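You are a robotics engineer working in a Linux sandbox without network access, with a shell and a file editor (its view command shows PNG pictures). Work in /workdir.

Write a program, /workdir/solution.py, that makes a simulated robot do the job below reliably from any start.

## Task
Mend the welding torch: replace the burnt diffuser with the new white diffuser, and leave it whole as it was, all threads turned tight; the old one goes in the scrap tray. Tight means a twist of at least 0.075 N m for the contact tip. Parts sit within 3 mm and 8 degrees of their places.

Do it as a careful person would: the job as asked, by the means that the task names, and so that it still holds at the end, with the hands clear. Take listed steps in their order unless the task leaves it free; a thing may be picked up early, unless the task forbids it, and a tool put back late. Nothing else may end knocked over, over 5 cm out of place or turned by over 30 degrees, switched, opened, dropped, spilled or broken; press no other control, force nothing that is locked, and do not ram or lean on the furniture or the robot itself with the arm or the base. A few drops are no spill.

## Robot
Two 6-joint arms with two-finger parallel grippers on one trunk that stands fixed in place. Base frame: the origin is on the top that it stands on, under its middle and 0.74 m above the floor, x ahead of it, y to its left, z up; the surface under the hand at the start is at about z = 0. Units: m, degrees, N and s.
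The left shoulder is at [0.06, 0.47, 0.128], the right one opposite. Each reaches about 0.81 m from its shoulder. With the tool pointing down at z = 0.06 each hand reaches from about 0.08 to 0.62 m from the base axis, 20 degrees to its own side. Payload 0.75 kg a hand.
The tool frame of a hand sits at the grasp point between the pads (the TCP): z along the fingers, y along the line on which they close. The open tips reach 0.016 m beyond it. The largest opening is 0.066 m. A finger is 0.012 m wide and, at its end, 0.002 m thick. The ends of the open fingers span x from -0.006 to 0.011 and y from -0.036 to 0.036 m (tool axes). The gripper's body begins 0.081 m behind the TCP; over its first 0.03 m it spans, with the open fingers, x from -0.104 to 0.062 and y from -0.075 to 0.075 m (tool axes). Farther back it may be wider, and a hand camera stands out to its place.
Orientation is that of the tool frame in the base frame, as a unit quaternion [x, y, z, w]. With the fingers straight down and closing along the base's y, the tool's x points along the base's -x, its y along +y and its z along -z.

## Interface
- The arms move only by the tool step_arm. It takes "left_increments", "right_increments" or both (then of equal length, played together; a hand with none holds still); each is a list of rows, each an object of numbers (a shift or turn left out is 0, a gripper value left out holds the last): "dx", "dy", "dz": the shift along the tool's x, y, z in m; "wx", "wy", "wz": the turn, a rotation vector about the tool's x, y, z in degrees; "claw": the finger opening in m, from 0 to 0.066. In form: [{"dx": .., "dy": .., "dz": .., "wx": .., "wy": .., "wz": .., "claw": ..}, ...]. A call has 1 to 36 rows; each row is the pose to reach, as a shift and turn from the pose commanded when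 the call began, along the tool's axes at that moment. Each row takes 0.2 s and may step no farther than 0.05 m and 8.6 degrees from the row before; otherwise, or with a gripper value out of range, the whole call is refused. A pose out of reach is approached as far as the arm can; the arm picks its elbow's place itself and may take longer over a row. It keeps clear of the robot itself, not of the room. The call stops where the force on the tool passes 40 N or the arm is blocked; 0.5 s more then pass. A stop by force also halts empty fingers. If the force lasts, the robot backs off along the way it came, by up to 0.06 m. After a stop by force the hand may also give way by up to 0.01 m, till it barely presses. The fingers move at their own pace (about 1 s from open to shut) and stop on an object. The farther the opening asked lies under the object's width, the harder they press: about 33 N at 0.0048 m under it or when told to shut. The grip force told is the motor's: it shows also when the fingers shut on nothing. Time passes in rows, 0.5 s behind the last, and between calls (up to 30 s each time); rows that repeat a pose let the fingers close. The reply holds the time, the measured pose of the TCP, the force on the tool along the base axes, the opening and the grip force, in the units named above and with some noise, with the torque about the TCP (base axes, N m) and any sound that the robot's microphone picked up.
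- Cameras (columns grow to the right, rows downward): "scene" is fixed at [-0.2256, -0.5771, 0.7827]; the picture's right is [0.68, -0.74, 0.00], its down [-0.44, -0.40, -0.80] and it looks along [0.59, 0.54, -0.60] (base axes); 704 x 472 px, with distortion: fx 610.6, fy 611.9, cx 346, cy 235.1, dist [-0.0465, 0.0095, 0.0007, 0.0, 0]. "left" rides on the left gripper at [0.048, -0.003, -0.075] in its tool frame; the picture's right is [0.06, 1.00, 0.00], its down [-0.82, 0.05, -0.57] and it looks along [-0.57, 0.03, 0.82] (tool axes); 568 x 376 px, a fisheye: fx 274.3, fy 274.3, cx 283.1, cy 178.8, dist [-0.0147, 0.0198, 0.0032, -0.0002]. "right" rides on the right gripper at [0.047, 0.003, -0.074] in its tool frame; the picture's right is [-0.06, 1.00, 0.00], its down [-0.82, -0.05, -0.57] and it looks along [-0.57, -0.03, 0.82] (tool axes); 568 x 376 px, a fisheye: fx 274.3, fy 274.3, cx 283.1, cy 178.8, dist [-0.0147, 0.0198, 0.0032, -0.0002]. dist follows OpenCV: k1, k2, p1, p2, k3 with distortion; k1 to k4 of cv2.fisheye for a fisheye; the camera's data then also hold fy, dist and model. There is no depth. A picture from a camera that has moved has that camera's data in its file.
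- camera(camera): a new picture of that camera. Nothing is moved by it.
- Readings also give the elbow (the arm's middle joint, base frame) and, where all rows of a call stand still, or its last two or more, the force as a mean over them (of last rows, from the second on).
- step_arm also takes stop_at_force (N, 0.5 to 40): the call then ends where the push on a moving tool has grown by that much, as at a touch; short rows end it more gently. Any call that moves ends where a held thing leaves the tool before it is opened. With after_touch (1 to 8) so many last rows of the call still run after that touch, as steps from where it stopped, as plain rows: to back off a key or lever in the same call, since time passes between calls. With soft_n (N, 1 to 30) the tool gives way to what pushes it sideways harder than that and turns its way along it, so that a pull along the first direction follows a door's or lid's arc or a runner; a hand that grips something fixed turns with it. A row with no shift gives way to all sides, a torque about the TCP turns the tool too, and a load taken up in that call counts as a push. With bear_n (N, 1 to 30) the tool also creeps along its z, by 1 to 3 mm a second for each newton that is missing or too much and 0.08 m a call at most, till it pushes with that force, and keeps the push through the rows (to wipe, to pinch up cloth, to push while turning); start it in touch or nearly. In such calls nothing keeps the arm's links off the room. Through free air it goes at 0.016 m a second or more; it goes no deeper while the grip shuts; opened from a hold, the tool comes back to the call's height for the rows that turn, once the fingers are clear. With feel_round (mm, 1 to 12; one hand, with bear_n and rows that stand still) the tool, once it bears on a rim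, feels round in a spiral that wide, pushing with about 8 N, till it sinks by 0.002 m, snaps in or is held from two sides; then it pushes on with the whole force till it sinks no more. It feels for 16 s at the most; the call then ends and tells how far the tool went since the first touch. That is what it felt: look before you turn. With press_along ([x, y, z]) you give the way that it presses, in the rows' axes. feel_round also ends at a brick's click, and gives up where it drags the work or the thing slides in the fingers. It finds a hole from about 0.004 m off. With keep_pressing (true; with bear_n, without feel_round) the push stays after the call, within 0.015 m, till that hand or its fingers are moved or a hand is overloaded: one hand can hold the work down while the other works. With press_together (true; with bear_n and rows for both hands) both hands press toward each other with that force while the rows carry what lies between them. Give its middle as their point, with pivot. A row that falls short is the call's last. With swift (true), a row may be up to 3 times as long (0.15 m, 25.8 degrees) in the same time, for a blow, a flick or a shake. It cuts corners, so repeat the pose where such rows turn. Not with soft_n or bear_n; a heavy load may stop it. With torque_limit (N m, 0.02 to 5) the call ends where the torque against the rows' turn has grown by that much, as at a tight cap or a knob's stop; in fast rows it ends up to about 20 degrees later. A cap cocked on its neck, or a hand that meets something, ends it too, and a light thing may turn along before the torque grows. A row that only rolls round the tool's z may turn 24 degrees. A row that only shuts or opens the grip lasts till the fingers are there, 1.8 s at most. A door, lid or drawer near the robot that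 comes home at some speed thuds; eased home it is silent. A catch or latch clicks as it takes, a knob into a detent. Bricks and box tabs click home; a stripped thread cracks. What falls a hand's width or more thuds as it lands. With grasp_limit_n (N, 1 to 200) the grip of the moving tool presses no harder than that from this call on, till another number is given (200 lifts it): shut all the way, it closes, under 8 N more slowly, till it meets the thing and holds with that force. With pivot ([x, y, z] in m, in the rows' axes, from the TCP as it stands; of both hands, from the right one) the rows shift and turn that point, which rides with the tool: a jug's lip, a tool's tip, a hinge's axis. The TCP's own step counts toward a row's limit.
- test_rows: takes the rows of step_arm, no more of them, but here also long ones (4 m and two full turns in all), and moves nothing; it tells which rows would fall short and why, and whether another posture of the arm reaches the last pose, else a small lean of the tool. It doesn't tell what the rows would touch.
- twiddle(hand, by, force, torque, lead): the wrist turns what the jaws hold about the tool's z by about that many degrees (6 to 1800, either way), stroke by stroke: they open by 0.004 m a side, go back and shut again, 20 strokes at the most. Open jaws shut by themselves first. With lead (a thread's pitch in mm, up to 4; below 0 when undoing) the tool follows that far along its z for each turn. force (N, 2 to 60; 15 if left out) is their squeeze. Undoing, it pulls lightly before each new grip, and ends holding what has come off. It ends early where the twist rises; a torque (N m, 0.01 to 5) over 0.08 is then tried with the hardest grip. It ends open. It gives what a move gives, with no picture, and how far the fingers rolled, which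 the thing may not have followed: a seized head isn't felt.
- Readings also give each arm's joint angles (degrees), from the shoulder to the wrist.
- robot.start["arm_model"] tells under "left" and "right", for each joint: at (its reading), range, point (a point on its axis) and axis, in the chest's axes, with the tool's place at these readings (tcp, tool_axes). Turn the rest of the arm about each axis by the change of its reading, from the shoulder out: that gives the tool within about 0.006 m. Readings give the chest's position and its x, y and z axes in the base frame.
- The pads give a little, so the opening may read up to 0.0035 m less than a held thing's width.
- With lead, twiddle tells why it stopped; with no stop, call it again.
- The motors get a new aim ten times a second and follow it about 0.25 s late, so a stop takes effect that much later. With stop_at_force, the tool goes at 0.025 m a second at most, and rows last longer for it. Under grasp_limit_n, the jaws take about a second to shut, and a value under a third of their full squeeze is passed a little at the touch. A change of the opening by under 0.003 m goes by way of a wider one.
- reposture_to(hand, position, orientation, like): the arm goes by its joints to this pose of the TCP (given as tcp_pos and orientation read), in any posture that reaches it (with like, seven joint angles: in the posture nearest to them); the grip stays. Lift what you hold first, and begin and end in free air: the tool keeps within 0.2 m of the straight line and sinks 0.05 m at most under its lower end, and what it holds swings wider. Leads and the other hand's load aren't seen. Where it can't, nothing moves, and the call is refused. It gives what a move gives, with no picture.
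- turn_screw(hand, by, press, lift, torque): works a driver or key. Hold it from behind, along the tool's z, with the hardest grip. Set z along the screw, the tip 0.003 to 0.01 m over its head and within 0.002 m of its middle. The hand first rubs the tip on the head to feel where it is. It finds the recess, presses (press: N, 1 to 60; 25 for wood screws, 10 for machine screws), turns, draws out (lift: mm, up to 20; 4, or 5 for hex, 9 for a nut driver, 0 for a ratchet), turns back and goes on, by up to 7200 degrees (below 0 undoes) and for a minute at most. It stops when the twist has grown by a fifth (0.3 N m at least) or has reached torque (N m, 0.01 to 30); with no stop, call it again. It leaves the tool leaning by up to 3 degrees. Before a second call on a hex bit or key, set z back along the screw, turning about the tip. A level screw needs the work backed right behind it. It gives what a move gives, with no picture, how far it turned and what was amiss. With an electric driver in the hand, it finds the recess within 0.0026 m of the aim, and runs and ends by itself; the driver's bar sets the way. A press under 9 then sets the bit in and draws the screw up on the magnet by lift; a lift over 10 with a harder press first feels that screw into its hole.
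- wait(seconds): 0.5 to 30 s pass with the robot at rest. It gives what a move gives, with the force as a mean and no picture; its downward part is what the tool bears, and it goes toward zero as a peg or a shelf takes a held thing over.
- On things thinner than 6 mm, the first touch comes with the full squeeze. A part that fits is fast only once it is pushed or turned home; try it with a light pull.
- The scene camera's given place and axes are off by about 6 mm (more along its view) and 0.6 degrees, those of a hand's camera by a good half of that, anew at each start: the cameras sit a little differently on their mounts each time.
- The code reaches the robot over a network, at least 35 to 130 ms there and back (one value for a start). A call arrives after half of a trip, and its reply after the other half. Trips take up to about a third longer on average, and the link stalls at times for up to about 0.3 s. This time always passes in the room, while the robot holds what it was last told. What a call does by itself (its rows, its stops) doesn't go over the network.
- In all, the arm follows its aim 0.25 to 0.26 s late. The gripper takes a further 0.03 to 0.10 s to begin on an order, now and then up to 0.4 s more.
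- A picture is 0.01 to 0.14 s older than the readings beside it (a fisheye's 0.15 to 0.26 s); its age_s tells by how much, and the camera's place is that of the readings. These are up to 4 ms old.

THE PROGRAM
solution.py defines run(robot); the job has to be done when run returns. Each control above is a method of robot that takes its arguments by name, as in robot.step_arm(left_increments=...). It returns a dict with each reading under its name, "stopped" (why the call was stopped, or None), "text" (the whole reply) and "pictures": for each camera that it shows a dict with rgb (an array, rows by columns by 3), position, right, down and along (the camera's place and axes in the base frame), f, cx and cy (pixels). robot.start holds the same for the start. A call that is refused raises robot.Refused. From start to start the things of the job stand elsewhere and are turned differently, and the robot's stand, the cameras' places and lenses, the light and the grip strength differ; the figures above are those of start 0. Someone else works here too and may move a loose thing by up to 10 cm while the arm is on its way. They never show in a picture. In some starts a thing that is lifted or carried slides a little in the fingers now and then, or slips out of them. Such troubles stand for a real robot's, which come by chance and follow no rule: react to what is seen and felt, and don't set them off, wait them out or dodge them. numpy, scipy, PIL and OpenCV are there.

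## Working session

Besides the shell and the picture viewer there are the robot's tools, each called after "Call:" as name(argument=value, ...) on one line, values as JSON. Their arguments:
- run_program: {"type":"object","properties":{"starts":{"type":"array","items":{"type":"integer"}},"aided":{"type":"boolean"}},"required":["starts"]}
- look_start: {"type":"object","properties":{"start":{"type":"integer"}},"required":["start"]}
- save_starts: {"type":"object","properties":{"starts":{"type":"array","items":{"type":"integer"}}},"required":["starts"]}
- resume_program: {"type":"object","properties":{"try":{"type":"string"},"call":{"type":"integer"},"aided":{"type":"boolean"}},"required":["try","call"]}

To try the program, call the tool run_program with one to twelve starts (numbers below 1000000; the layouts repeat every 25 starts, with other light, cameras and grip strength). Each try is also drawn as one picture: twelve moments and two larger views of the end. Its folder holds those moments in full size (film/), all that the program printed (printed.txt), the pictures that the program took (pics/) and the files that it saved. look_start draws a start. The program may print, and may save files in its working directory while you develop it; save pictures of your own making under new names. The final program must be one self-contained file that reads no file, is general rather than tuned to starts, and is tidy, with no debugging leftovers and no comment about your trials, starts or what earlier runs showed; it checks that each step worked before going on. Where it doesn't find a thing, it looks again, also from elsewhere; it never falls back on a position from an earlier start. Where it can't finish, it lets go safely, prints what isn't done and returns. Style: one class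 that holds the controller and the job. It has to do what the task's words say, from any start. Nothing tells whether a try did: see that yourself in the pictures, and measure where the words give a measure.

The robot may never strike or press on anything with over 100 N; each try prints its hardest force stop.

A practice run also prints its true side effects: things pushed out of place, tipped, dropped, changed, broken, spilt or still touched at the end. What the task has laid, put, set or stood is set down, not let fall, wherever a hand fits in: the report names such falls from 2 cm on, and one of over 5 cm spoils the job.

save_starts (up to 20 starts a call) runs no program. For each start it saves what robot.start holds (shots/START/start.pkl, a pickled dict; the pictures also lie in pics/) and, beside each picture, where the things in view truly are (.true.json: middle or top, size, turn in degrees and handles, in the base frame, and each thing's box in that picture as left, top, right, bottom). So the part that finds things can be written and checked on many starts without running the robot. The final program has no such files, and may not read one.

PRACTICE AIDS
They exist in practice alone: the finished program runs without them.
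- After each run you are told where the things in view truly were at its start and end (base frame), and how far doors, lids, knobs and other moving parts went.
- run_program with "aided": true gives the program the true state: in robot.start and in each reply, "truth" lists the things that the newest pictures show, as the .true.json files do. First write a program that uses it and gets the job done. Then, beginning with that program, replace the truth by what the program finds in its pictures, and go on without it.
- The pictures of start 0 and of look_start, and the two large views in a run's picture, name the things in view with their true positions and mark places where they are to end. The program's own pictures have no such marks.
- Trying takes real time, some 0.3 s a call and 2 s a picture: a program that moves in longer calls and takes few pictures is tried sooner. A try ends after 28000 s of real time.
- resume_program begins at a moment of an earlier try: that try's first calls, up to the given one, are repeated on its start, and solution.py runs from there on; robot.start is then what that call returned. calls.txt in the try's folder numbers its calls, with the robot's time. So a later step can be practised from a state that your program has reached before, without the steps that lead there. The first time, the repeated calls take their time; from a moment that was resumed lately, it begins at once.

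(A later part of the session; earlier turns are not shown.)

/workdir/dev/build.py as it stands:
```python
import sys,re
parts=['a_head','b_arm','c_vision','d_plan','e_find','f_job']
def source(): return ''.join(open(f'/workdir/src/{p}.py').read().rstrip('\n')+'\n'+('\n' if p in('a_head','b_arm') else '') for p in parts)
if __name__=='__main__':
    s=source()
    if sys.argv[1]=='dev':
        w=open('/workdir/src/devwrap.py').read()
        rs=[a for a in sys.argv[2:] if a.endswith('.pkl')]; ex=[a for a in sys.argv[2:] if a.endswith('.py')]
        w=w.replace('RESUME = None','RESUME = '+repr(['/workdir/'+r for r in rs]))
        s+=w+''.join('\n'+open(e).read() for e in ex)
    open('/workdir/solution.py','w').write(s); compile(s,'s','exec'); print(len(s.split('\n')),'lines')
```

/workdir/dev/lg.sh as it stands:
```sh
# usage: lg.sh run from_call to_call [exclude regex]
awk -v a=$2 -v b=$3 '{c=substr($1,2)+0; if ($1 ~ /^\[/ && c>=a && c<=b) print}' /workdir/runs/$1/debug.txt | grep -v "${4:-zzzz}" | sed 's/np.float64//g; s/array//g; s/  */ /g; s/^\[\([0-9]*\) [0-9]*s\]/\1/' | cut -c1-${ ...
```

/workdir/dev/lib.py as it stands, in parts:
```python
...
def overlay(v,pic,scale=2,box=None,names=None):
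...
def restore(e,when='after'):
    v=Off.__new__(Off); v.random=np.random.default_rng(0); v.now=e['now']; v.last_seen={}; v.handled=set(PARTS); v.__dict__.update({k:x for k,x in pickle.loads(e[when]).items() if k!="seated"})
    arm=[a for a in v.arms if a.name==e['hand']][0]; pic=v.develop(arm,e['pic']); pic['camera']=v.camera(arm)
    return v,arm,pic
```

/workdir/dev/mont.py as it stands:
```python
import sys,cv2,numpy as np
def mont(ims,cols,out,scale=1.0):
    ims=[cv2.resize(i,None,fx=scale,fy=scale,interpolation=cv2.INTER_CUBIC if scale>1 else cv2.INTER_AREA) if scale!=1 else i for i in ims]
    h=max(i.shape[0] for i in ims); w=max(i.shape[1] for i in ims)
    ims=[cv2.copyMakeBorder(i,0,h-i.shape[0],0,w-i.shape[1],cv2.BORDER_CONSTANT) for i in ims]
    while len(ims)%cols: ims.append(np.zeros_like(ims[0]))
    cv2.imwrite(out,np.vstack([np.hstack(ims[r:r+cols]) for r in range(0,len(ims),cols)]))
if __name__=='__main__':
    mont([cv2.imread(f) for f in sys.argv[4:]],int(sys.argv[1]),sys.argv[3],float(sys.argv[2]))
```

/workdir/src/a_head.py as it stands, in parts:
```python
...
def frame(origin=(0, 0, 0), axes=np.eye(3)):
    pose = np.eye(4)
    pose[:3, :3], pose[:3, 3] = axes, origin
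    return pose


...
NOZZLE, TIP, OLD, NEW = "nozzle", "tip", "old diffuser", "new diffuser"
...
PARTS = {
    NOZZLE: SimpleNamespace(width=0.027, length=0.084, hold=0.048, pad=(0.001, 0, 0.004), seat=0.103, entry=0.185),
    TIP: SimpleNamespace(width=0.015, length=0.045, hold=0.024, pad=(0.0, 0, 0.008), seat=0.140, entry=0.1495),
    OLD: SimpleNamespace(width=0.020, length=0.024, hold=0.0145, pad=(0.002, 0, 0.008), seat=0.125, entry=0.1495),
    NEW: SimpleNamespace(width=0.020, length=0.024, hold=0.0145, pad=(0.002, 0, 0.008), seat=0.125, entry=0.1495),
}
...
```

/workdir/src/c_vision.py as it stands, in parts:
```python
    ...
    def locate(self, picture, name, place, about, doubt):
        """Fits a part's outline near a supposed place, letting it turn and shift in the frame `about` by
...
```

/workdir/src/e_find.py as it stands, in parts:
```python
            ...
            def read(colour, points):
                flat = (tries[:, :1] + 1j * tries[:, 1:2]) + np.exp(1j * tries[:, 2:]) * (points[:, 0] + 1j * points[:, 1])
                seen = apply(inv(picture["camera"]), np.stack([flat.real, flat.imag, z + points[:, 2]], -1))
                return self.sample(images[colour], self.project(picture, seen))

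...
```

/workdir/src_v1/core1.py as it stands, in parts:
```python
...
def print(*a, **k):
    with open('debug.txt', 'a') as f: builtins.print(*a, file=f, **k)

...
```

```bash
cd /workdir && for r in 022_start1 022_start3 022_start7 022_start11 022_start12 022_start13; do echo "== $r"; grep -n "GRASP\|left the tool\|slipped\|thud" runs/$r/debug.txt | cut -c1-150 | head -14; done; cat dev/held.py; tail -5 runs/022_start3/printed.txt; ls runs/022_start3
```

```text
== 022_start1
102:[54 93s] GRASP changed nozzle 0.82 [ 0.6  0.2 70.2]
220:[169 254s] GRASP changed old diffuser 0.74 [ 4.6 -0.1 20.4]
586:[333 465s] GRASP changed new diffuser 0.63 [ 5.7 -0.1 24.8]
== 022_start3
367:[250 397s] GRASP changed new diffuser 0.8 [-1.3  0.  20.4]
786:[444 650s] GRASP changed tip 0.82 [-9.  -0.1 32.1]
1400:[919 1195s] GRASP changed tip 0.86 [-9.8 -0.1 33. ]
1414:[931 1209s]   TEXT step_arm None ['heard: thud']
== 022_start7
310:[195 323s] GRASP changed old diffuser 0.76 [14.6  0.1 22.7]
359:[203 348s] GRASP changed old diffuser 0.76 [15.7  0.1 24.6]
918:[446 664s] GRASP changed new diffuser 0.62 [-0.4  0.1 26.6]
1019:[498 726s] GRASP changed new diffuser 0.61 [-0.6  0.  27.9]
1124:[554 792s] GRASP changed new diffuser 0.64 [-0.1  0.2 27.8]
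1437:[683 958s] GRASP changed tip 0.68 [-7.1 -0.6 32.2]
1583:[737 1026s] GRASP changed tip 0.81 [ 1.1 -0.4 34.4]
== 022_start11
== 022_start12
423:[220 315s] GRASP changed old diffuser 0.81 [11.6  0.  21.9]
914:[439 631s]   TEXT step_arm stopped in row 1 (left hand): the held thing left the tool; the commanded pose is now the measured one ['stopped in row
916:[441 634s] trouble the tip slipped out of the fingers
2057:[945 1225s] GRASP changed tip 0.61 [ 0.9  0.1 37.4]
== 022_start13
592:[323 482s] GRASP changed new diffuser 0.62 [ 0.9  0.1 25.7]
710:[379 545s] GRASP changed new diffuser 0.6 [ 1.   0.2 28.6]
956:[497 677s] GRASP changed new diffuser 0.62 [ 1.4  0.1 25.9]
1040:[546 732s] GRASP changed new diffuser 0.61 [ 0.7  0.  24.9]
1477:[765 977s] GRASP changed new diffuser 0.62 [-0.2  0.2 25.8]
# in-hand hypotheses against truth: held.py RUN... (only looks with a held part)
exec(open('dev/lib.py').read())
import glob
np.set_printoptions(precision=1,suppress=True,linewidth=200,formatter={'float':lambda x:'%4.1f'%x})
T={NOZZLE:"gas nozzle",TIP:"contact tip",OLD:"burnt diffuser",NEW:"white diffuser"}
only=sys.argv[1]; limit=int(sys.argv[2])
for run in sys.argv[3:]:
    L=pickle.load(open(f'runs/{run}/log.pkl','rb')); n=0
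    for i,e in enumerate(L):
        v,arm,pic=restore(e,'after'); v.quiet=True
        if not arm.part or not arm.part.startswith(only) or n>=limit: continue
        n+=1; arm.grasp=pickle.loads(e['before'])['arms'][arm.name=='right'].grasp
        name=arm.part; pose=v.pose(arm); place=pose@arm.grasp; pads=pose@frame(PARTS[name].pad)
        t=[x for x in e['truth'] if x['name']==T[name]]
        if not t: continue
        t=t[0]; o=e['origin']; c=np.array(t['centre'])-o; mid=UP*PARTS[name].length/2
        d=lambda p: pose[:3,:3].T@(apply(p,mid)-c)*1e3
        tl=lambda p: np.degrees(np.arccos(np.clip(p[2,2],-1,1)))
        h0=v.locate(pic,name,place,pads,(0.008,0.008,0,0.0008,0.0004,0.0008))
        top=apply(inv(arm.grasp),PARTS[name].pad)[2]-PARTS[name].length
        h1=v.locate_along(pic,name,place@frame(UP*.01),top-.016)
        h2=max((v.locate(pic,name,pads@spin(a,1)@inv(pads)@p,pads,(0.008,0.1,0,0.002,0.0004,0.002)) for p in (place,h1[0]) for a in (0,-15,15)),key=lambda p:p[1])
        print(run[9:].ljust(2),'%2d'%i,name[:3],'z%3.0f'%(c[2]*1e3),'was',d(place),'%.0f/%d'%(tl(place),t['tilt']),*['| %.2f %s %.0f'%(h[1],d(h[0]),tl(h[0])) for h in (h0,h1,h2)],'w%.1f'%(v.opening(arm)*1e3))
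Trouble: the fingers missed the tip
Trouble: the fingers missed the tip
Trouble: the fingers missed the tip
Trouble: the fingers missed the tip
Not done: the tip isn't tightened; the nozzle isn't back on
calls.txt
debug.txt
film
film.png
log.pkl
moves.pkl
pics
printed.txt
solution.py
state_new.pkl
state_nozzle.pkl
state_old.pkl
state_screw.pkl
state_surveyed.pkl
state_unscrew.pkl
```

```bash
cd /workdir && bash dev/lg.sh 022_start1 40 60 "settle\|search\|locate" | head -40; echo ....; bash dev/lg.sh 022_start1 160 172 "settle\|search\|locate" | head -30;  echo ....; bash dev/lg.sh 022_start12 424 442 "settle\|search\|locate" | head -30
```

```text
41 grip nozzle 0.0263
42 feed [10. 6.7 89.3] [ 0.3 -0.5] [-3.7, 5.97, -11.53]
43 TEXT step_arm None ['heard: pop']
43 feed [10. 13.3 76. ] [ 0. -0.] [-3.75, 5.53, -5.52]
44 feed [10. 11.1 64.9] [0.2 0.3] [-3.2, 5.23, -2.99]
45 feed [10. 10.5 54.4] [ 0.1 -0.8] [-4.02, 5.94, -5.29]
46 feed [10. 13. 41.4] [ 0.3 -0.2] [-4.55, 7.18, -5.73]
47 feed [10. 7.5 33.9] [0. 0.2] [-6.08, 9.86, -6.28]
48 feed [10. 11.7 22.2] [0.1 0.4] [-4.36, 6.88, -5.39]
49 feed [10. 8. 14.2] [-0.2 -0.7] [-3.69, 6.06, -6.37]
50 feed [10. 10. 4.1] [ 0.1 -0.6] [-6.25, 11.12, -7.61]
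51 feed [4.1 3.2 0.9] [0.6 0.9] [-7.11, 11.18, -7.95]
51 travel left 1 0 0.85 0.93 [39. 19. 87. 2. 75. -0.]
54 GRASP changed nozzle 0.82 [ 0.6 0.2 70.2]
54 refine left 119 134 [ 0.01 0.02 -0.07] [1.1 1.9 0.7]
54 LOOK 8 left True tcp [ 84.7 137. 112.2] err [ 4.7 0.4 -0.3 -1.8 -0.1 -0.2]
54 TRUE nozzle [ 84. 137. 84.] tilt 1 yaw -63.0 | mine-true (([-0.4, 1. , 0. ]), 0.4)
54 travel left 0 0 0.85 1.0 [40. 18. 85. 2. 78. -0.]
57 refine left 134 151 [ 0.08 -0.04 -0.05] [-0. 0.3 0.2]
57 LOOK 9 left True tcp [ 84.5 137.5 129.1] err [ 4.8 0.5 -0.3 -1.7 -0.1 -0.1]
57 TRUE nozzle [ 83. 137. 101.] tilt 0 yaw -63.0 | mine-true (([ 0.3, 1.7, -0.1]), 0.0)
58 feed [-12. -10.8 42.1] [-0.4 0.5] [3.87, -3.19, 1.05]
59 feed [-12. -14.2 27.9] [ 1.2 -0.6] [0.45, -0.64, 1.26]
60 feed [-12. -13.9 14. ] [ 0.1 -0.4] [1.02, -0.32, 1.39]
....
162 grip old diffuser 0.0177
163 feed [10. 8.7 29.8] [0. 0.8] [-3.52, -5.85, -4.61]
164 feed [10. 9.3 20.5] [0.2 0.6] [-3.65, -7.07, -4.55]
165 feed [10. 13. 7.5] [0. 0.1] [-2.94, -6.1, -3.23]
166 feed [7.5 6.6 0.9] [0.7 1. ] [-3.9, -7.72, -4.83]
166 travel right 1 0 0.85 1.0 [-52. 0. 126. 0. 42. 1.]
169 GRASP changed old diffuser 0.74 [ 4.6 -0.1 20.4]
169 refine right 0 5 [0. 0. 0.] [0. 0. 0.]
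169 LOOK 15 right False tcp [ -50. -239.9 61.9] err [-2.4 -0.6 0.2 -0.4 -2.6 0. ]
169 TRUE tip [-79. 461. 250.] tilt 1 yaw 95.0 | mine-true (([-1.6, 2.1, 2.9]), 0.5)
169 TRUE old diffuser [ -39. -241. 53.] tilt 0 yaw -100.0 | mine-true (([-10.7, 1.4, 0. ]), 2.6)
169 spotted tray 0.87 [ -61.1 -238.9 0. ] [-0. -0. 1.]
169 travel right 0 0 0.85 1.0 [-54. 0. 125. 1. 44. -2.]
172 refine right 0 6 [ 0.01 -0.54 0.71] [-3.4 1.9 2.7]
172 LOOK 16 right False tcp [ -61. -239.2 58.8] err [-2.4 -0.6 0.2 -0.4 -2.6 0. ]
172 TRUE old diffuser [ -50. -241. 50.] tilt 2 yaw -101.0 | mine-true (([-10.9, 1.7, -0.1]), 0.1)
172 spotted tray 0.88 [ -61.6 -238.5 0. ] [-0. 0. 1.]
....
424 MARK unscrew call 424 cpu 65
424 travel left 0 0 0.85 1.0 [ 49. 26. 55. 3. 101. -131.]
427 refine left 370 397 [-0.01 -0.05 0.12] [ 1. -1. -0.8]
427 LOOK 47 left True tcp [ 0.8 -0.7 224.6] err [ 1.6 0.3 -0.3 -3. -2. 1. ]
429 feed [-12. -13.4 32.2] [0.2 0. ] [4.38, -5.05, 3.1]
430 feed [-12. -11.7 20.5] [ 0.2 -0.7] [7.43, -8.47, 2.79]
431 feed [-12. -12.8 7.7] [ 0.5 -0.1] [6.85, -8.37, 2.3]
432 feed [-7.7 -4.4 3.4] [-0.2 0.2] [3.32, -4.0, 2.72]
433 feed [-3.4 -4.1 -0.8] [-0.2 0.1] [2.86, -3.74, 2.72]
435 refine left 395 431 [-0.16 0.08 -0.04] [-0.1 -0.7 -0.2]
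435 LOOK 48 left True tcp [ 0.6 0. 176.3] err [ 1.6 0.4 -0.3 -2.8 -2. 1. ]
436 grip tip 0.014
439 TEXT step_arm stopped in row 1 (left hand): the held thing left the tool; the commanded pose is now the measured one ['stopped in row 1 (left hand
440 trouble the left arm was stopped
441 trouble the tip slipped out of the fingers
```

```bash
cd /workdir && grep -n "trouble\|MARK\|carry\|spotted\|GRASP\|TRUE new\|TRUE old\|TEXT" runs/022_start3/debug.txt | grep -v "spotted tray" | cut -c1-170 | head -75
```

```text
6:[7 14s]       TRUE new diffuser [-35. -10.  20.] tilt 0 yaw -46.0 | mine-true None
13:[7 14s] spotted leaflet 0.68 [ 72.7 -59.4   0. ] [0. 0. 1.]
28:[7 14s] spotted new diffuser 0.9 [-35.1 -10.    8. ] [-0.  0.  1.]
48:[23 48s] MARK surveyed call 23 cpu 5
49:[23 48s] MARK nozzle call 23 cpu 5
50:[23 48s] carry nozzle left 15 0.26 [-170.   83.    0.]
74:[45 84s]   TEXT step_arm None ['heard: pop']
114:[72 117s] spotted nozzle 0.85 [-170.4   81.4    0.1] [-0. -0.  1.]
115:[72 117s] MARK unscrew call 72 cpu 12
159:[146 221s] MARK old call 146 cpu 13
160:[146 221s] carry old diffuser right 25 0.66 [ -51. -240.    4.]
198:[165 251s]       TRUE old diffuser [ -45. -239.   51.] tilt 0 yaw -101.0 | mine-true (array([-4.9, -0.8, -1.4]), 0.1)
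219:[181 270s]       TRUE old diffuser [ -50. -239.   16.] tilt 0 yaw -102.0 | mine-true None
230:[181 270s] spotted old diffuser 0.78 [ -51.5 -240.7    3.8] [-0. -0.  1.]
231:[181 270s] MARK new call 181 cpu 17
232:[181 270s] carry new diffuser right -33 1.2 [  0.   0. 125.]
236:[184 279s]       TRUE new diffuser [13. 16. 20.] tilt 0 yaw -46.0 | mine-true (array([-48.1, -26. ,  -0. ]), 0.0)
248:[184 279s] spotted new diffuser 0.74 [12.8 16.2  8. ] [-0.  0.  1.]
249:[184 279s] trouble the new diffuser can't be reached
254:[191 288s] MARK new call 191 cpu 20
318:[221 334s] trouble one hand alone can't swap the diffusers
322:[228 342s] carry new diffuser left -38 3.1 [-108.  -66.    0.]
334:[231 366s] spotted new diffuser 0.84 [12.7 16.1  8.1] [-0.  0.  1.]
367:[250 397s] GRASP changed new diffuser 0.8 [-1.3  0.  20.4]
370:[250 397s]       TRUE new diffuser [-102.  -67.   49.] tilt 2 yaw 77.0 | mine-true (array([0. , 1.8, 0.5]), 11.5)
388:[253 402s]       TRUE new diffuser [-107.  -67.   46.] tilt 9 yaw 97.0 | mine-true (array([-0.2,  1.5, -0.5]), 0.2)
403:[268 420s]       TRUE new diffuser [-109.  -75.   12.] tilt 0 yaw 96.0 | mine-true None
412:[268 420s] spotted new diffuser 0.85 [-109.9  -75.4    0.1] [0. 0. 1.]
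413:[268 420s] MARK unscrew call 268 cpu 46
439:[293 452s] MARK new call 293 cpu 46
440:[293 452s] carry new diffuser right 25 0.53 [  0.   0. 125.]
456:[297 463s] spotted new diffuser 0.73 [-110.3  -76.2    0.1] [-0. -0.  1.]
486:[310 481s]       TRUE new diffuser [  2.   2. 172.] tilt 1 yaw 84.0 | mine-true (array([-1.3, -0.2,  1.5]), 0.5)
507:[314 486s]       TRUE new diffuser [  1.   0. 165.] tilt 0 yaw 84.0 | mine-true (array([-0.8, -0.6,  1.1]), 0.2)
536:[343 520s]       TRUE new diffuser [  1.   0. 137.] tilt 0 yaw 85.0 | mine-true None
554:[343 520s] spotted new diffuser 0.62 [ -0.4  -1.1 127.7] [-0. -0.  1.]
555:[343 520s] trouble the new diffuser isn't home
560:[350 529s] MARK new call 350 cpu 52
561:[350 529s] carry new diffuser right 25 0.45 [  0.   0. 125.]
596:[368 548s]       TRUE new diffuser [  1.   1. 171.] tilt 0 yaw 92.0 | mine-true (array([-1.1, -1.6,  2.6]), 0.3)
615:[371 552s]       TRUE new diffuser [  1.   2. 165.] tilt 0 yaw 92.0 | mine-true (array([-1. , -1.8,  2.1]), 0.2)
642:[382 566s]       TRUE new diffuser [  1.   1. 166.] tilt 1 yaw 93.0 | mine-true (array([-1.1, -1.4,  2. ]), 0.6)
670:[394 580s]       TRUE new diffuser [  0.   1. 163.] tilt 0 yaw 93.0 | mine-true (array([-0.3, -1. ,  3. ]), 0.0)
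700:[408 598s]       TRUE new diffuser [  0.   1. 164.] tilt 1 yaw 92.0 | mine-true (array([-0.4, -1.6,  2.4]), 0.7)
721:[428 622s]       TRUE new diffuser [  0.   0. 137.] tilt 0 yaw 92.0 | mine-true None
737:[428 622s] spotted new diffuser 0.63 [ -0.  -1. 127.] [-0. -0.  1.]
738:[428 622s] MARK screw call 428 cpu 63
786:[444 650s] GRASP changed tip 0.82 [-9.  -0.1 32.1]
882:[524 744s] trouble the tip doesn't go on
887:[531 752s] MARK screw call 531 cpu 69
982:[607 840s] trouble the tip doesn't go on
986:[613 847s] MARK screw call 613 cpu 71
1080:[686 930s] trouble the tip doesn't go on
1084:[692 937s] MARK screw call 692 cpu 73
1198:[788 1047s] trouble the tip doesn't go on
1203:[795 1054s] MARK screw call 795 cpu 75
1305:[878 1148s] trouble the tip doesn't go on
1309:[884 1155s] MARK screw call 884 cpu 77
1329:[887 1157s]       TRUE new diffuser [  0.   1. 137.] tilt 0 yaw 92.0 | mine-true (array([-0., -2.,  2.]), 0.1)
1370:[906 1179s]       TRUE new diffuser [  0.   0. 137.] tilt 0 yaw 92.0 | mine-true (array([-0., -1.,  2.]), 0.1)
1400:[919 1195s] GRASP changed tip 0.86 [-9.8 -0.1 33. ]
1414:[931 1209s]   TEXT step_arm None ['heard: thud']
1432:[945 1226s] trouble the fingers missed the tip
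1436:[952 1234s] MARK screw call 952 cpu 83
1451:[964 1246s] trouble the fingers missed the tip
1457:[973 1256s] MARK screw call 973 cpu 83
1476:[990 1275s] trouble the fingers missed the tip
1480:[997 1283s] MARK screw call 997 cpu 83
1499:[1014 1301s] trouble the fingers missed the tip
```

```bash
cd /workdir && bash dev/lg.sh 022_start3 900 965 "settle\|search\|locate\|refine" | head -70
```

```text
900 feed [-2.5 -0. 4.9] [ 0.5 -0.9] [-6.03, 9.49, 0.89]
901 feed [-2.5 -0.1 4.8] [-0.3 -0.2] [-4.17, 5.67, 9.21]
902 feed [-2.5 -0. 4.8] [-0.4 0.1] [5.95, -6.84, 13.57]
903 feed [5. 5. 2.2] [ 0.3 -0.7] [-9.04, 11.37, -5.35]
904 feed [2.2 1.9 0.3] [-1.1 0. ] [-9.04, 11.41, -5.6]
906 LOOK 74 left True tcp [ -2.3 0. 187.4] err [ 1.4 -0.3 -0.2 -0.3 1.7 1.8]
906 TRUE new diffuser [ 0. 0. 137.] tilt 0 yaw 92.0 | mine-true (([-0., -1., 2.]), 0.1)
906 TRUE tip [ -2. 0. 178.] tilt 13 yaw -149.0 | mine-true (([ 3. , 0.1, -1.2]), 0.2)
908 feed [-2.5 -0.4 11. ] [ 0.7 -0.6] [-3.29, 4.21, -2.55]
909 feed [-2.5 -0.2 10.8] [ 0.1 -0.3] [0.65, -1.22, 0.99]
910 feed [-2.5 -2.7 8.1] [-0.8 1.1] [3.02, -4.07, 3.02]
911 feed [-2.5 -3.1 5. ] [-0.2 0.7] [7.21, -8.89, 8.59]
912 feed [-2.5 -0.2 4.8] [ 0.8 -0.7] [9.69, -12.56, 7.35]
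913 feed [-2.5 0. 4.8] [ 0.7 -0.8] [1.97, -2.27, 2.46]
914 feed [-2.5 -0.1 4.7] [-0.2 -0.8] [2.28, -2.24, 5.46]
915 feed [-2.5 0.1 4.7] [-0.3 -0.6] [7.01, -6.67, 12.68]
916 feed [5. 4.8 2.4] [-0.4 -0.8] [-8.57, 11.14, -4.92]
917 feed [ 2.4 2.8 -0.4] [ 0.8 -0.5] [-9.37, 11.55, -5.69]
919 GRASP changed tip 0.86 [-9.8 -0.1 33. ]
919 LOOK 75 left True tcp [ -3.5 0.5 188.3] err [ 1.4 -0.3 -0.2 -0.3 1.7 1.8]
919 TRUE tip [ -3. 0. 179.] tilt 14 yaw -149.0 | mine-true (([ 4. , 0.4, -2.5]), 2.2)
927 feed [-2.5 -3.2 8. ] [-0.3 0.6] [6.19, -8.09, 3.7]
928 feed [-2.5 -4. 4.1] [ 0.3 -0.4] [6.48, -9.16, 5.25]
929 feed [-2.5 -0. 4.1] [ 0.2 -0.3] [7.48, -8.46, 10.14]
931 TEXT step_arm None ['heard: thud']
932 feed [15. 15.2 29.8] [ 1.1 -1.7] [-3.81, 5.26, -4.4]
933 feed [15. 17.6 12.2] [ 1.6 -0.5] [-8.2, 11.3, -5.26]
934 feed [12.2 19.2 -7. ] [ 1.4 -0.9] [-6.35, 8.39, -5.29]
934 travel left 0 0 0.85 1.0 [ 55. 37. 35. 0. 106. 113.]
937 LOOK 76 left True tcp [ 0.7 0.4 222.1] err [ 1.4 -0.2 -0.2 -0.3 1.7 1.8]
937 TRUE tip [ 58. -35. 8.] tilt 90 yaw 2.0 | mine-true (([-58. , 35. , 159.9]), 0.0)
938 feed [-12. -12.7 31.9] [ 1.3 -0.4] [9.46, -12.86, 4.83]
939 feed [-12. -7.3 24.7] [ 0.7 -0. ] [8.29, -11.9, 4.65]
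940 feed [-12. -16. 8.6] [ 1.5 -1. ] [8.65, -12.35, 4.1]
941 feed [-8.6 -8.9 -0.3] [-0.9 -0.5] [8.63, -12.28, 3.53]
943 LOOK 77 left True tcp [ 0.9 -0. 177.2] err [ 1.4 -0.2 -0.3 -0.3 1.8 1.7]
945 grip tip 0.0
945 trouble the fingers missed the tip
949 feed [12. 18.1 26.9] [ 0.6 -0.8] [-5.15, 7.51, -4.1]
950 feed [12. 14.2 12.6] [ 0.9 -0.8] [-7.14, 10.63, -5.12]
951 feed [12. 14.3 -1.6] [ 0.6 -0.2] [-7.7, 11.29, -5.29]
952 MARK screw call 952 cpu 83
952 travel left 0 0 0.85 1.0 [ 55. 37. 36. 0. 106. 113.]
955 LOOK 78 left True tcp [ 0.5 0.3 225.3] err [ 1.4 -0.2 -0.3 -0.4 1.8 1.7]
957 feed [-12. -12.2 31.6] [ 1.3 -1.6] [8.76, -13.03, 5.13]
958 feed [-12. -10.2 21.5] [ 0.2 -0.3] [5.36, -6.96, 3.93]
959 feed [-12. -13.6 7.8] [0.9 0.7] [2.23, -3.07, 0.87]
960 feed [-7.8 -8. -0.2] [0.8 1.4] [8.59, -12.34, 3.08]
962 LOOK 79 left True tcp [ -1. -1.4 177.2] err [ 1.4 -0.2 -0.3 -0.4 1.8 1.7]
964 grip tip 0.0
964 trouble the fingers missed the tip
```

```bash
cd /workdir && cat > dev/t2.py <<'E'
exec(open('dev/lib.py').read())
L=pickle.load(open('runs/022_start3/log.pkl','rb'))
ims=[]
for i,e in enumerate(L):
    if 440<=e['call']<=452:
        print(i,e['call'])
        for when in ('before','after'):
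            v,arm,pic=restore(e,'after'); v.quiet=True
            if when=='before': arm.grasp=pickle.loads(e['before'])['arms'][arm.name=='right'].grasp
            if when=='before': ims.append(cv2.resize(pic['rgb'][...,::-1],None,fx=4,fy=4,interpolation=cv2.INTER_CUBIC)[130*4:290*4,220*4:350*4])
            ims.append(overlay(v,pic,4,(220,130,350,290)))
cv2.imwrite('v/t2.png',np.vstack([np.hstack(ims[i:i+3]) for i in range(0,min(6,len(ims)),3)]))
E
python3 dev/t2.py
```

```text
38 444
```

View /workdir/v/t2.png

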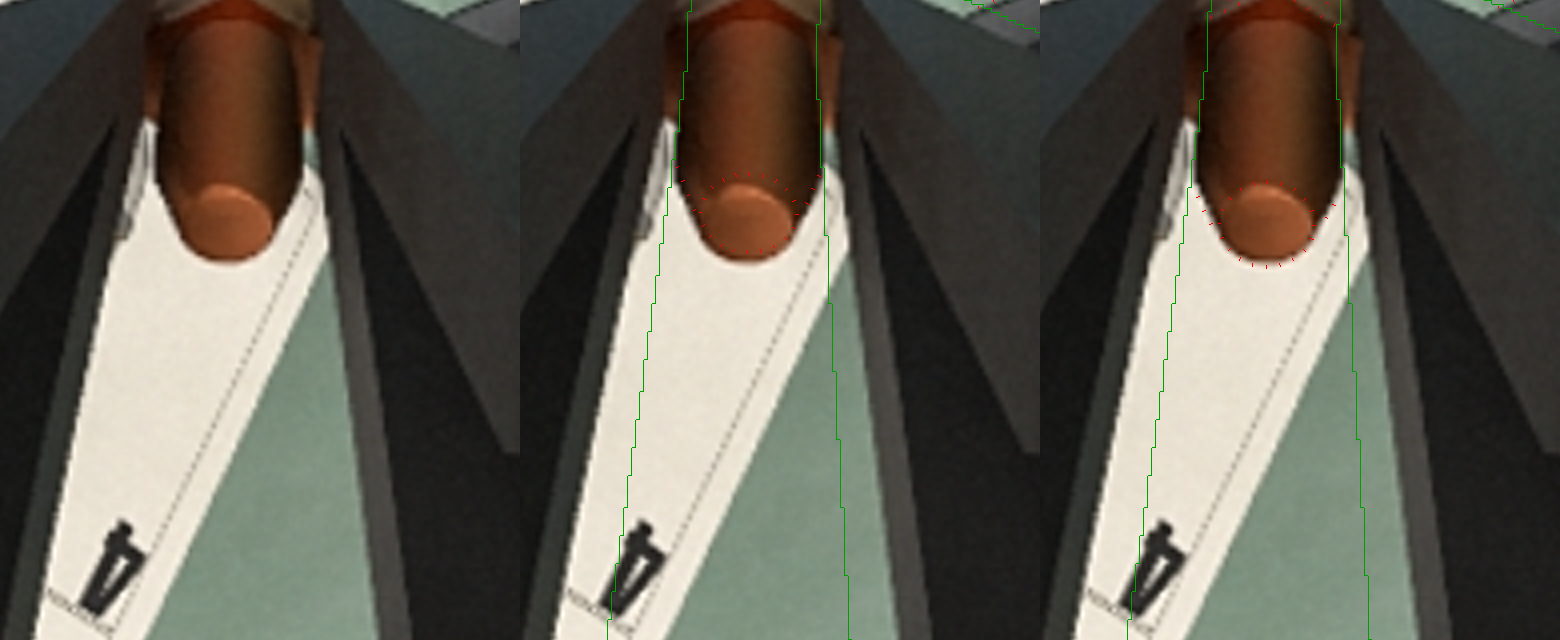

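```bash
cd /workdir && cat > dev/t2.py <<'E'
exec(open('dev/lib.py').read())
def tile(run,i,box=(235,70,335,205),s=5):
    L=pickle.load(open(f'runs/{run}/log.pkl','rb')); e=L[i]
    v,arm,pic=restore(e,'after'); v.quiet=True
    raw=cv2.resize(pic['rgb'][...,::-1],None,fx=s,fy=s,interpolation=cv2.INTER_CUBIC)[box[1]*s:box[3]*s,box[0]*s:box[2]*s]
    b=overlay(v,pic,s,box)
    arm.grasp=pickle.loads(e['before'])['arms'][arm.name=='right'].grasp
    pose=v.pose(arm); pl,sh=v.locate(pic,TIP,pose@arm.grasp,pose@frame(PARTS[TIP].pad),(0.008,0.008,0,0.0008,0.0004,0.0008)); print(sh)
    arm.grasp=inv(pose)@pl
    return np.hstack([raw,overlay(v,pic,s,box),b])
cv2.imwrite('v/t2.png',np.vstack([tile('022_start3',38),tile('022_start12',35)]))
E
python3 dev/t2.py
```

```text
0.6410256410256411
0.775
```

View /workdir/v/t2.png

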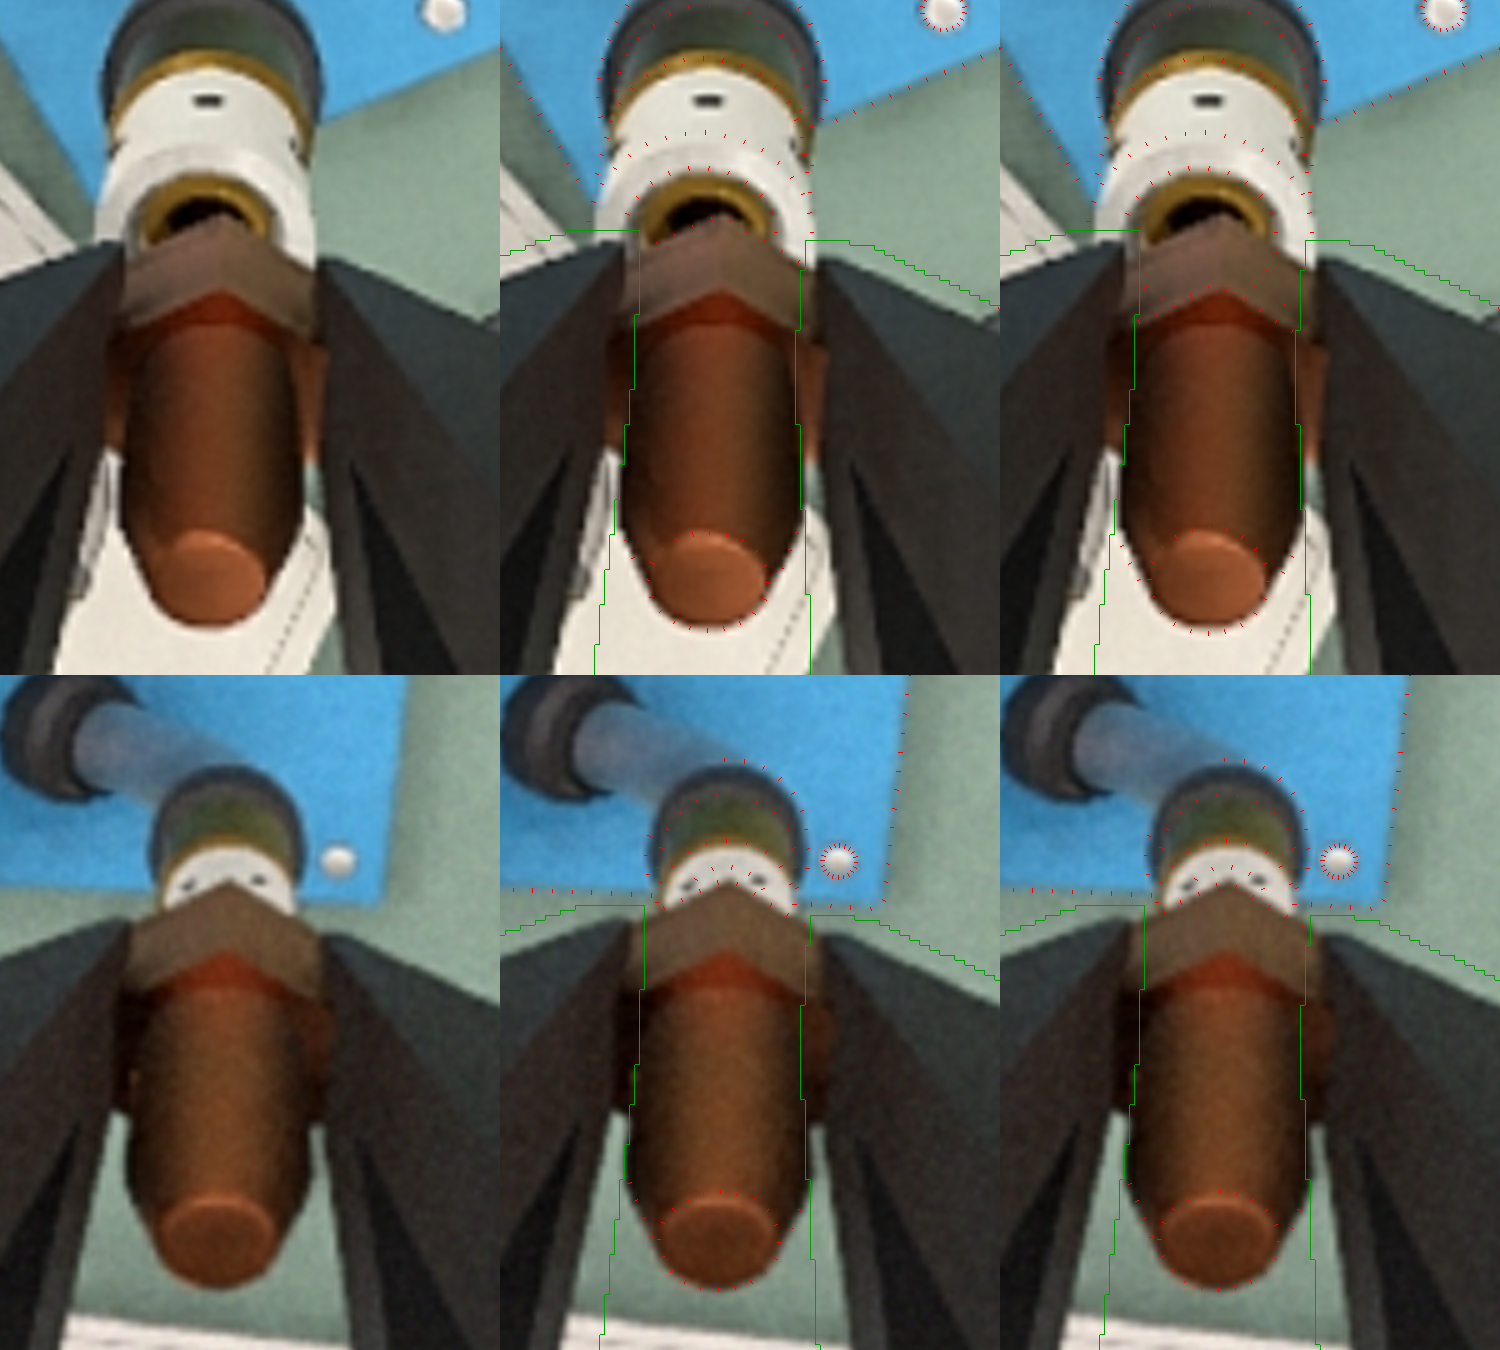

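```bash
cd /workdir && bash dev/lg.sh 022_start12 451 530 "settle\|search\|locate\|refine\|travel" | head -70; bash dev/lg.sh 022_start11 250 275 "settle\|search\|locate\|refine\|travel" | head -30
```

```text
451 LOOK 49 left True tcp [-41. -15.1 247.8] err [ 1.7 0.3 -0.4 -2.8 -1.8 1.2]
451 TRUE tip [ 0. 0. 168.] tilt 0 yaw 106.0 | mine-true None
451 spotted tip 0.76 [ 0.2 0.3 144.8] [0. 0. 1.]
451 MARK unscrew call 451 cpu 67
454 LOOK 50 left True tcp [ 3.2 0.3 220.8] err [ 1.7 0.4 -0.5 -2.9 -1.8 1.2]
456 feed [-12. -12.5 33.3] [ 0.6 -0.4] [7.7, -9.0, 3.22]
457 feed [-12. -13.5 19.8] [ 0.1 -0.6] [5.2, -5.88, 2.77]
458 feed [-12. -12.6 7.2] [-0. -0.4] [4.03, -4.74, 2.73]
459 feed [-7.2 -7.4 -0.2] [-0. -0.3] [3.91, -4.37, 2.46]
461 LOOK 51 left True tcp [ 0.4 0.7 176.3] err [ 1.7 0.5 -0.5 -2.8 -1.8 1.1]
462 grip tip 0.014
465 feed [ 4. 4. 10.9] [0.1 0.5] [-2.69, 3.71, -3.86]
466 feed [4. 1.9 9. ] [-0.5 -0.1] [-2.4, 2.41, -3.9]
467 feed [4. 6.9 2.1] [ 0. -1.] [-3.65, 3.83, -3.95]
468 feed [2.1 0.4 1.8] [ 0.4 -0.7] [-0.81, 0.89, -3.15]
469 feed [ 1.8 3.5 -1.8] [0. 0.1] [-3.2, 3.46, -4.4]
469 MARK new call 469 cpu 68
472 LOOK 52 left True tcp [ -1.9 -0.3 219.8] err [ 1.8 0.4 -0.5 -2.9 -1.7 1.2]
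472 TRUE tip [ -2. 0. 209.] tilt 0 yaw -150.0 | mine-true (([-0., 0., 2.]), 0.1)
474 feed [-10. -9.8 24.7] [ 0.3 -0. ] [4.19, -5.18, 2.85]
475 feed [-10. -9.6 15.1] [-0.3 0.5] [3.72, -4.59, 2.18]
476 feed [-10. -10. 5.1] [-0. 0.5] [4.36, -4.64, 2.62]
477 feed [-5.1 -3.8 1.3] [-0.3 0.5] [3.93, -4.41, 2.56]
478 feed [-1.3 -2.2 -0.9] [0.4 0.3] [4.15, -4.33, 1.82]
480 LOOK 53 left True tcp [ 0.2 -0.7 184.8] err [ 1.8 0.3 -0.5 -3. -1.7 1.3]
480 TRUE tip [ 0. 0. 174.] tilt 1 yaw -150.0 | mine-true (([ 0. , -0.3, 2. ]), 0.6)
481 feed [-2.5 -1.6 9.4] [-0.4 0.5] [4.2, -4.16, 2.6]
482 feed [-2.5 -4.8 4.6] [-0.1 -0.2] [4.43, -4.67, 2.88]
483 feed [-2.5 0. 4.6] [-0.1 -0.1] [4.95, -4.8, 9.31]
484 feed [-2.5 -0.1 4.5] [-0.2 -0.1] [4.68, -4.79, 10.41]
485 feed [5. 2.1 5.3] [0.4 0.1] [4.87, -4.43, -3.6]
486 feed [5. 1.8 3.6] [1.1 0. ] [-1.57, 1.6, -4.08]
487 feed [ 3.6 6.1 -2.6] [ 0.5 -0.5] [-2.77, 2.92, -4.15]
489 LOOK 54 left True tcp [ -0.7 0.1 188.7] err [ 1.8 0.3 -0.5 -3. -1.8 1.3]
489 TRUE tip [ 0. 0. 178.] tilt 0 yaw -150.0 | mine-true (([-0.7, 0.4, 1.9]), 0.5)
497 feed [-2.5 0.1 10.7] [-0.2 -0.2] [-3.52, 3.91, -0.91]
498 feed [-2.5 -4.8 6. ] [-0. 0.2] [-3.23, 3.78, -1.0]
499 feed [-2.5 -1.2 4.8] [ 0.1 -0.3] [5.54, -6.3, 7.34]
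500 feed [-2.5 -0. 4.8] [ 0. -0.3] [4.95, -5.75, 7.27]
501 feed [-2.5 -0.1 4.7] [ 0.1 -0.1] [5.05, -5.51, 10.25]
502 feed [5. 2.2 5.1] [ 0.5 -0.1] [-1.47, 1.89, -7.74]
503 feed [5. 4.8 0.2] [-0.2 -0.8] [4.54, -4.7, -0.77]
505 LOOK 55 left True tcp [ -0.1 0.5 185.8] err [ 1.8 0.3 -0.5 -3. -1.8 1.3]
505 TRUE tip [ 0. 1. 175.] tilt 1 yaw -150.0 | mine-true (([-0.2, -0.1, 2. ]), 0.4)
512 feed [-2.5 -5. 7.5] [ 0.7 -0.8] [2.9, -3.09, 0.47]
513 feed [-2.5 -2.8 4.7] [ 1.8 -0.1] [3.22, -4.11, 2.44]
514 feed [-2.5 -0.1 4.6] [1.7 0.1] [2.58, -4.51, 9.74]
515 feed [5. 0.7 6.7] [ 0.2 -0.2] [-2.19, 1.29, -6.45]
516 feed [5. 6.1 0.6] [ 0.2 -0.7] [-2.18, 2.4, -4.15]
518 LOOK 56 left True tcp [ -0.2 0.5 185.6] err [ 1.8 0.3 -0.5 -3. -1.8 1.3]
521 feed [-2.5 -3. 7.3] [ 0.3 -0.6] [4.24, -5.45, 2.24]
522 feed [-2.5 -2.7 4.7] [-0.9 -0.5] [7.55, -7.58, 5.56]
523 feed [-2.5 0.1 4.7] [-1. -0.5] [7.9, -7.34, 8.58]
524 feed [-2.5 -0. 4.7] [-0.9 -0.5] [7.09, -7.2, 8.01]
525 feed [-2.5 -0. 4.6] [-1. -0.3] [8.18, -7.04, 10.16]
526 feed [5. 1.6 5.7] [ 0.8 -0.8] [-4.93, 6.17, -4.76]
527 feed [ 5. 5.9 -0.2] [1.2 0.7] [-2.04, 2.74, -3.94]
529 LOOK 57 left True tcp [ -1. -1.3 187.8] err [ 1.8 0.3 -0.5 -3. -1.8 1.3]
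529 TRUE tip [ -1. -1. 177.] tilt 1 yaw -150.0 | mine-true (([-0.1, 0. , 2. ]), 0.2)
250 LOOK 27 right True tcp [ -0.3 0.1 185.6] err [ 3.4 -0.3 -0.1 -3. 0.7 0.6]
250 TRUE new diffuser [ 0. 1. 137.] tilt 0 yaw -170.0 | mine-true None
250 TRUE tip [ 9. 459. 250.] tilt 1 yaw 94.0 | mine-true (([-7.3, 3.8, 3.9]), 1.0)
250 spotted new diffuser 0.76 [ -0.3 -0.7 127.4] [-0. -0. 1.]
250 MARK screw call 250 cpu 36
254 LOOK 28 left True tcp [ -2.8 -0.1 224.2] err [ 1.2 0.6 -1. 2.9 -2.8 2.2]
254 TRUE tip [ -3. 0. 214.] tilt 1 yaw 149.0 | mine-true (([ 0. , -0.2, -0.3]), 0.1)
257 feed [-10. -10.9 25.4] [ 0.1 -0.1] [2.22, -6.43, 3.32]
258 feed [-10. -12.3 13.1] [-0.7 -0.4] [2.96, -6.85, 2.77]
259 feed [-10. -12.3 0.8] [ 0.3 -0.4] [2.72, -7.0, 2.31]
261 LOOK 29 left True tcp [ -0.4 0.4 188.3] err [ 1.3 0.6 -1. 2.9 -2.8 2.2]
261 TRUE tip [ -1. 0. 178.] tilt 1 yaw 150.0 | mine-true (([ 0.4, 0.3, -0.2]), 0.5)
263 feed [-2.5 -2.7 8.4] [ 0.1 -0.1] [2.8, -6.29, 2.96]
264 feed [-2.5 -1.1 7.3] [0.1 0.3] [2.24, -5.84, 2.73]
265 feed [-2.5 -1.9 5.4] [0.3 0.2] [2.0, -5.61, 2.77]
266 feed [-2.5 -2.4 3. ] [-0.3 -0.2] [1.51, -5.0, 4.83]
267 feed [-2.5 0. 3. ] [-0.3 -0.1] [2.34, -5.65, 10.34]
268 wind 120 False 5.3 0.03
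269 feed [4. 0.1 7.7] [-0.2 1.1] [0.05, 0.85, -18.32]
275 grip tip 0.0141
```

```bash
cd /workdir && grep -l "left the tool\|thud" runs/*/debug.txt runs/*/printed.txt 2>/dev/null; grep -n "left the tool\|thud" runs/01[1-9]*/debug.txt runs/02[01]*/debug.txt | cut -c1-170 | head; grep -n "GRASP" runs/01[1-3]*/debug.txt | cut -c1-140 | head -30; cat runs/022_start12/printed.txt | tail -30; sed -n '436,442p' runs/022_start12/calls.txt | cut -c1-250
```

```text
runs/018_start13/debug.txt
runs/022_start12/debug.txt
runs/022_start3/debug.txt
runs/018_start13/debug.txt:31:[160 204s]   TEXT step_arm stopped in row 3 (right hand): the held thing left the tool; the commanded pose is now the measured one ['stopped
Trouble: the old diffuser couldn't be lined up with its place
Trouble: the new diffuser can't be reached
Trouble: the new diffuser is no longer where it was
Trouble: the new diffuser isn't home
Trouble: one hand alone can't swap the diffusers
Trouble: one hand alone can't swap the diffusers
Trouble: the left arm was stopped
Trouble: the tip slipped out of the fingers
Trouble: the tip doesn't go on
Trouble: the tip doesn't go on
Trouble: the tip doesn't go on
Trouble: the tip doesn't go on
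Trouble: the tip doesn't go on
Not done: the new diffuser isn't on; the tip isn't tightened; the nozzle isn't back on; the old diffuser isn't in the tray
436 627.7 s step_arm
437 629.6 s step_arm
438 631.4 s step_arm
439 632.1 s step_arm
440 632.9 s reposture_to
441 634.0 s wait
442 634.8 s step_arm
```

```bash
cd /workdir && sed -n '20,36p' runs/018_start13/debug.txt | cut -c1-260; grep -c . runs/011_start1/debug.txt; grep -n "grip\|TRUE nozzle" runs/011_start1/debug.txt | head -12 | cut -c1-160; bash dev/lg.sh 022_start12 360 424 "settle\|search\|locate\|refine\|travel" | grep -v feed | head -40
```

```text
[128 178s] on chunks q5 -100.1 z 170.83 [2.7, 7.3, 10.3] 0.0143 3/-101:1 3/-108:2 3/-115:2 3/-122:2 3/-129:5 3/-135:6 3/-143:1 3/-150:4 3/-157:7 2/-163:6 2/-170:12 2/-176:25 2/179:35
[136 184s] undo slow q5 -90.6 z 170.83 [-1.4, -4.2, -0.5] 0.014 2/179:-1 2/179:-2 2/179:-20 2/179:-21 2/180:-24 2/-179:-25 2/-177:-19 2/-175:-16
[137 185s] on fast q5 -104.1 z 170.82 [-0.5, -3.4, 1.3] 0.0143 2/177:41
[138 186s] undo fast q5 -46.4 z 171.02 [0.5, 3.7, 3.7] 0.014 3/-131:-5
[139 188s] on fast q5 -107.7 z 171.11 [-0.2, 0.4, 1.1] 0.0145 2/176:42
[147 194s] undo slow q5 -99.0 z 171.02 [1.7, 4.3, 3.2] 0.014 2/175:14 2/175:8 2/175:1 2/175:-4 2/176:-9 2/176:-15 2/176:-21 2/176:-29
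[148 194s] on fast q5 -112.1 z 171.1 [-1.7, -2.0, -2.2] 0.015 2/176:32
[149 196s] undo fast q5 -54.5 z 171.04 [-5.0, -7.0, 0.7] 0.0145 2/-162:-8
[150 197s] on fast q5 -116.0 z 171.67 [2.4, 14.7, -0.5] 0.0065 2/172:34
[158 203s] undo slow q5 -106.0 z 171.45 [1.1, 18.0, 9.0] 0.0057 2/172:13 2/172:0 2/172:-3 2/172:-3 2/173:-6 2/173:2 2/173:2 2/173:5
[159 204s] on fast q5 -120.7 z 171.62 [3.7, 21.8, -0.3] 0.004 2/173:25
[160 204s]   TEXT step_arm stopped in row 3 (right hand): the held thing left the tool; the commanded pose is now the measured one ['stopped in row 3 (right hand): the held thing left the tool; the commanded pose is now the measured one']
[161 206s] undo fast q5 -98.9 z 169.22 [-2.4, -2.6, 1.1] 0.0 2/173:2
[162 207s] on fast q5 -159.8 z 170.16 [9.5, 26.8, 8.0] 0.0 2/173:66
[170 213s] undo slow q5 -150.3 z 170.03 [1.9, 12.1, 9.0] 0.0 2/173:42 2/173:44 2/173:39 2/173:23 2/173:27 2/173:20 2/173:7 2/173:16
[171 214s] on fast q5 -166.1 z 169.35 [-0.8, 3.4, 4.8] 0.0 2/173:2
[172 215s] undo fast q5 -107.3 z 165.45 [1.3, 2.9, 3.3] 0.0 2/173:0
226
9:[7 14s]       TRUE nozzle [  0.   0. 145.] tilt 0 yaw -90.0 | mine-true None
69:[38 67s] grip nozzle 0.0263
85:[51 80s]       TRUE nozzle [ 71. 158.  99.] tilt 2 yaw -60.0 | mine-true (array([0. , 1.8, 1.2]), 2.1)
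114:[78 106s] grip tip 0.014
118:[87 118s] grip tip 0.014
125:[99 133s] grip tip 0.014
130:[109 146s] grip tip 0.014
137:[121 160s] grip tip 0.014
144:[133 175s] grip tip 0.014
167:[152 201s] grip old diffuser 0.0177
365 trouble one hand alone can't swap the diffusers
373 MARK unscrew call 373 cpu 59
376 LOOK 43 left True tcp [ 1.6 -0.1 222.7] err [ 1.7 0.3 -0.2 -3. -2.2 1.1]
383 LOOK 44 left True tcp [ 0.3 0.8 174.9] err [ 1.6 0.4 -0.3 -2.9 -2.1 1. ]
385 grip tip 0.014
391 MARK new call 391 cpu 60
394 LOOK 45 left True tcp [ -1.5 1.4 225.7] err [ 1.7 0.3 -0.3 -3. -1.9 1.1]
394 TRUE tip [ -1. 1. 215.] tilt 2 yaw 150.0 | mine-true (([-0.3, 0.3, -0. ]), 0.1)
400 LOOK 46 left True tcp [ -0.5 0.2 188.6] err [ 1.7 0.3 -0.3 -3. -1.9 1.2]
400 TRUE tip [ 0. -1. 178.] tilt 2 yaw 150.0 | mine-true (([-0.4, 1.2, -0.1]), 0.5)
416 trouble one hand alone can't swap the diffusers
424 MARK unscrew call 424 cpu 65
```

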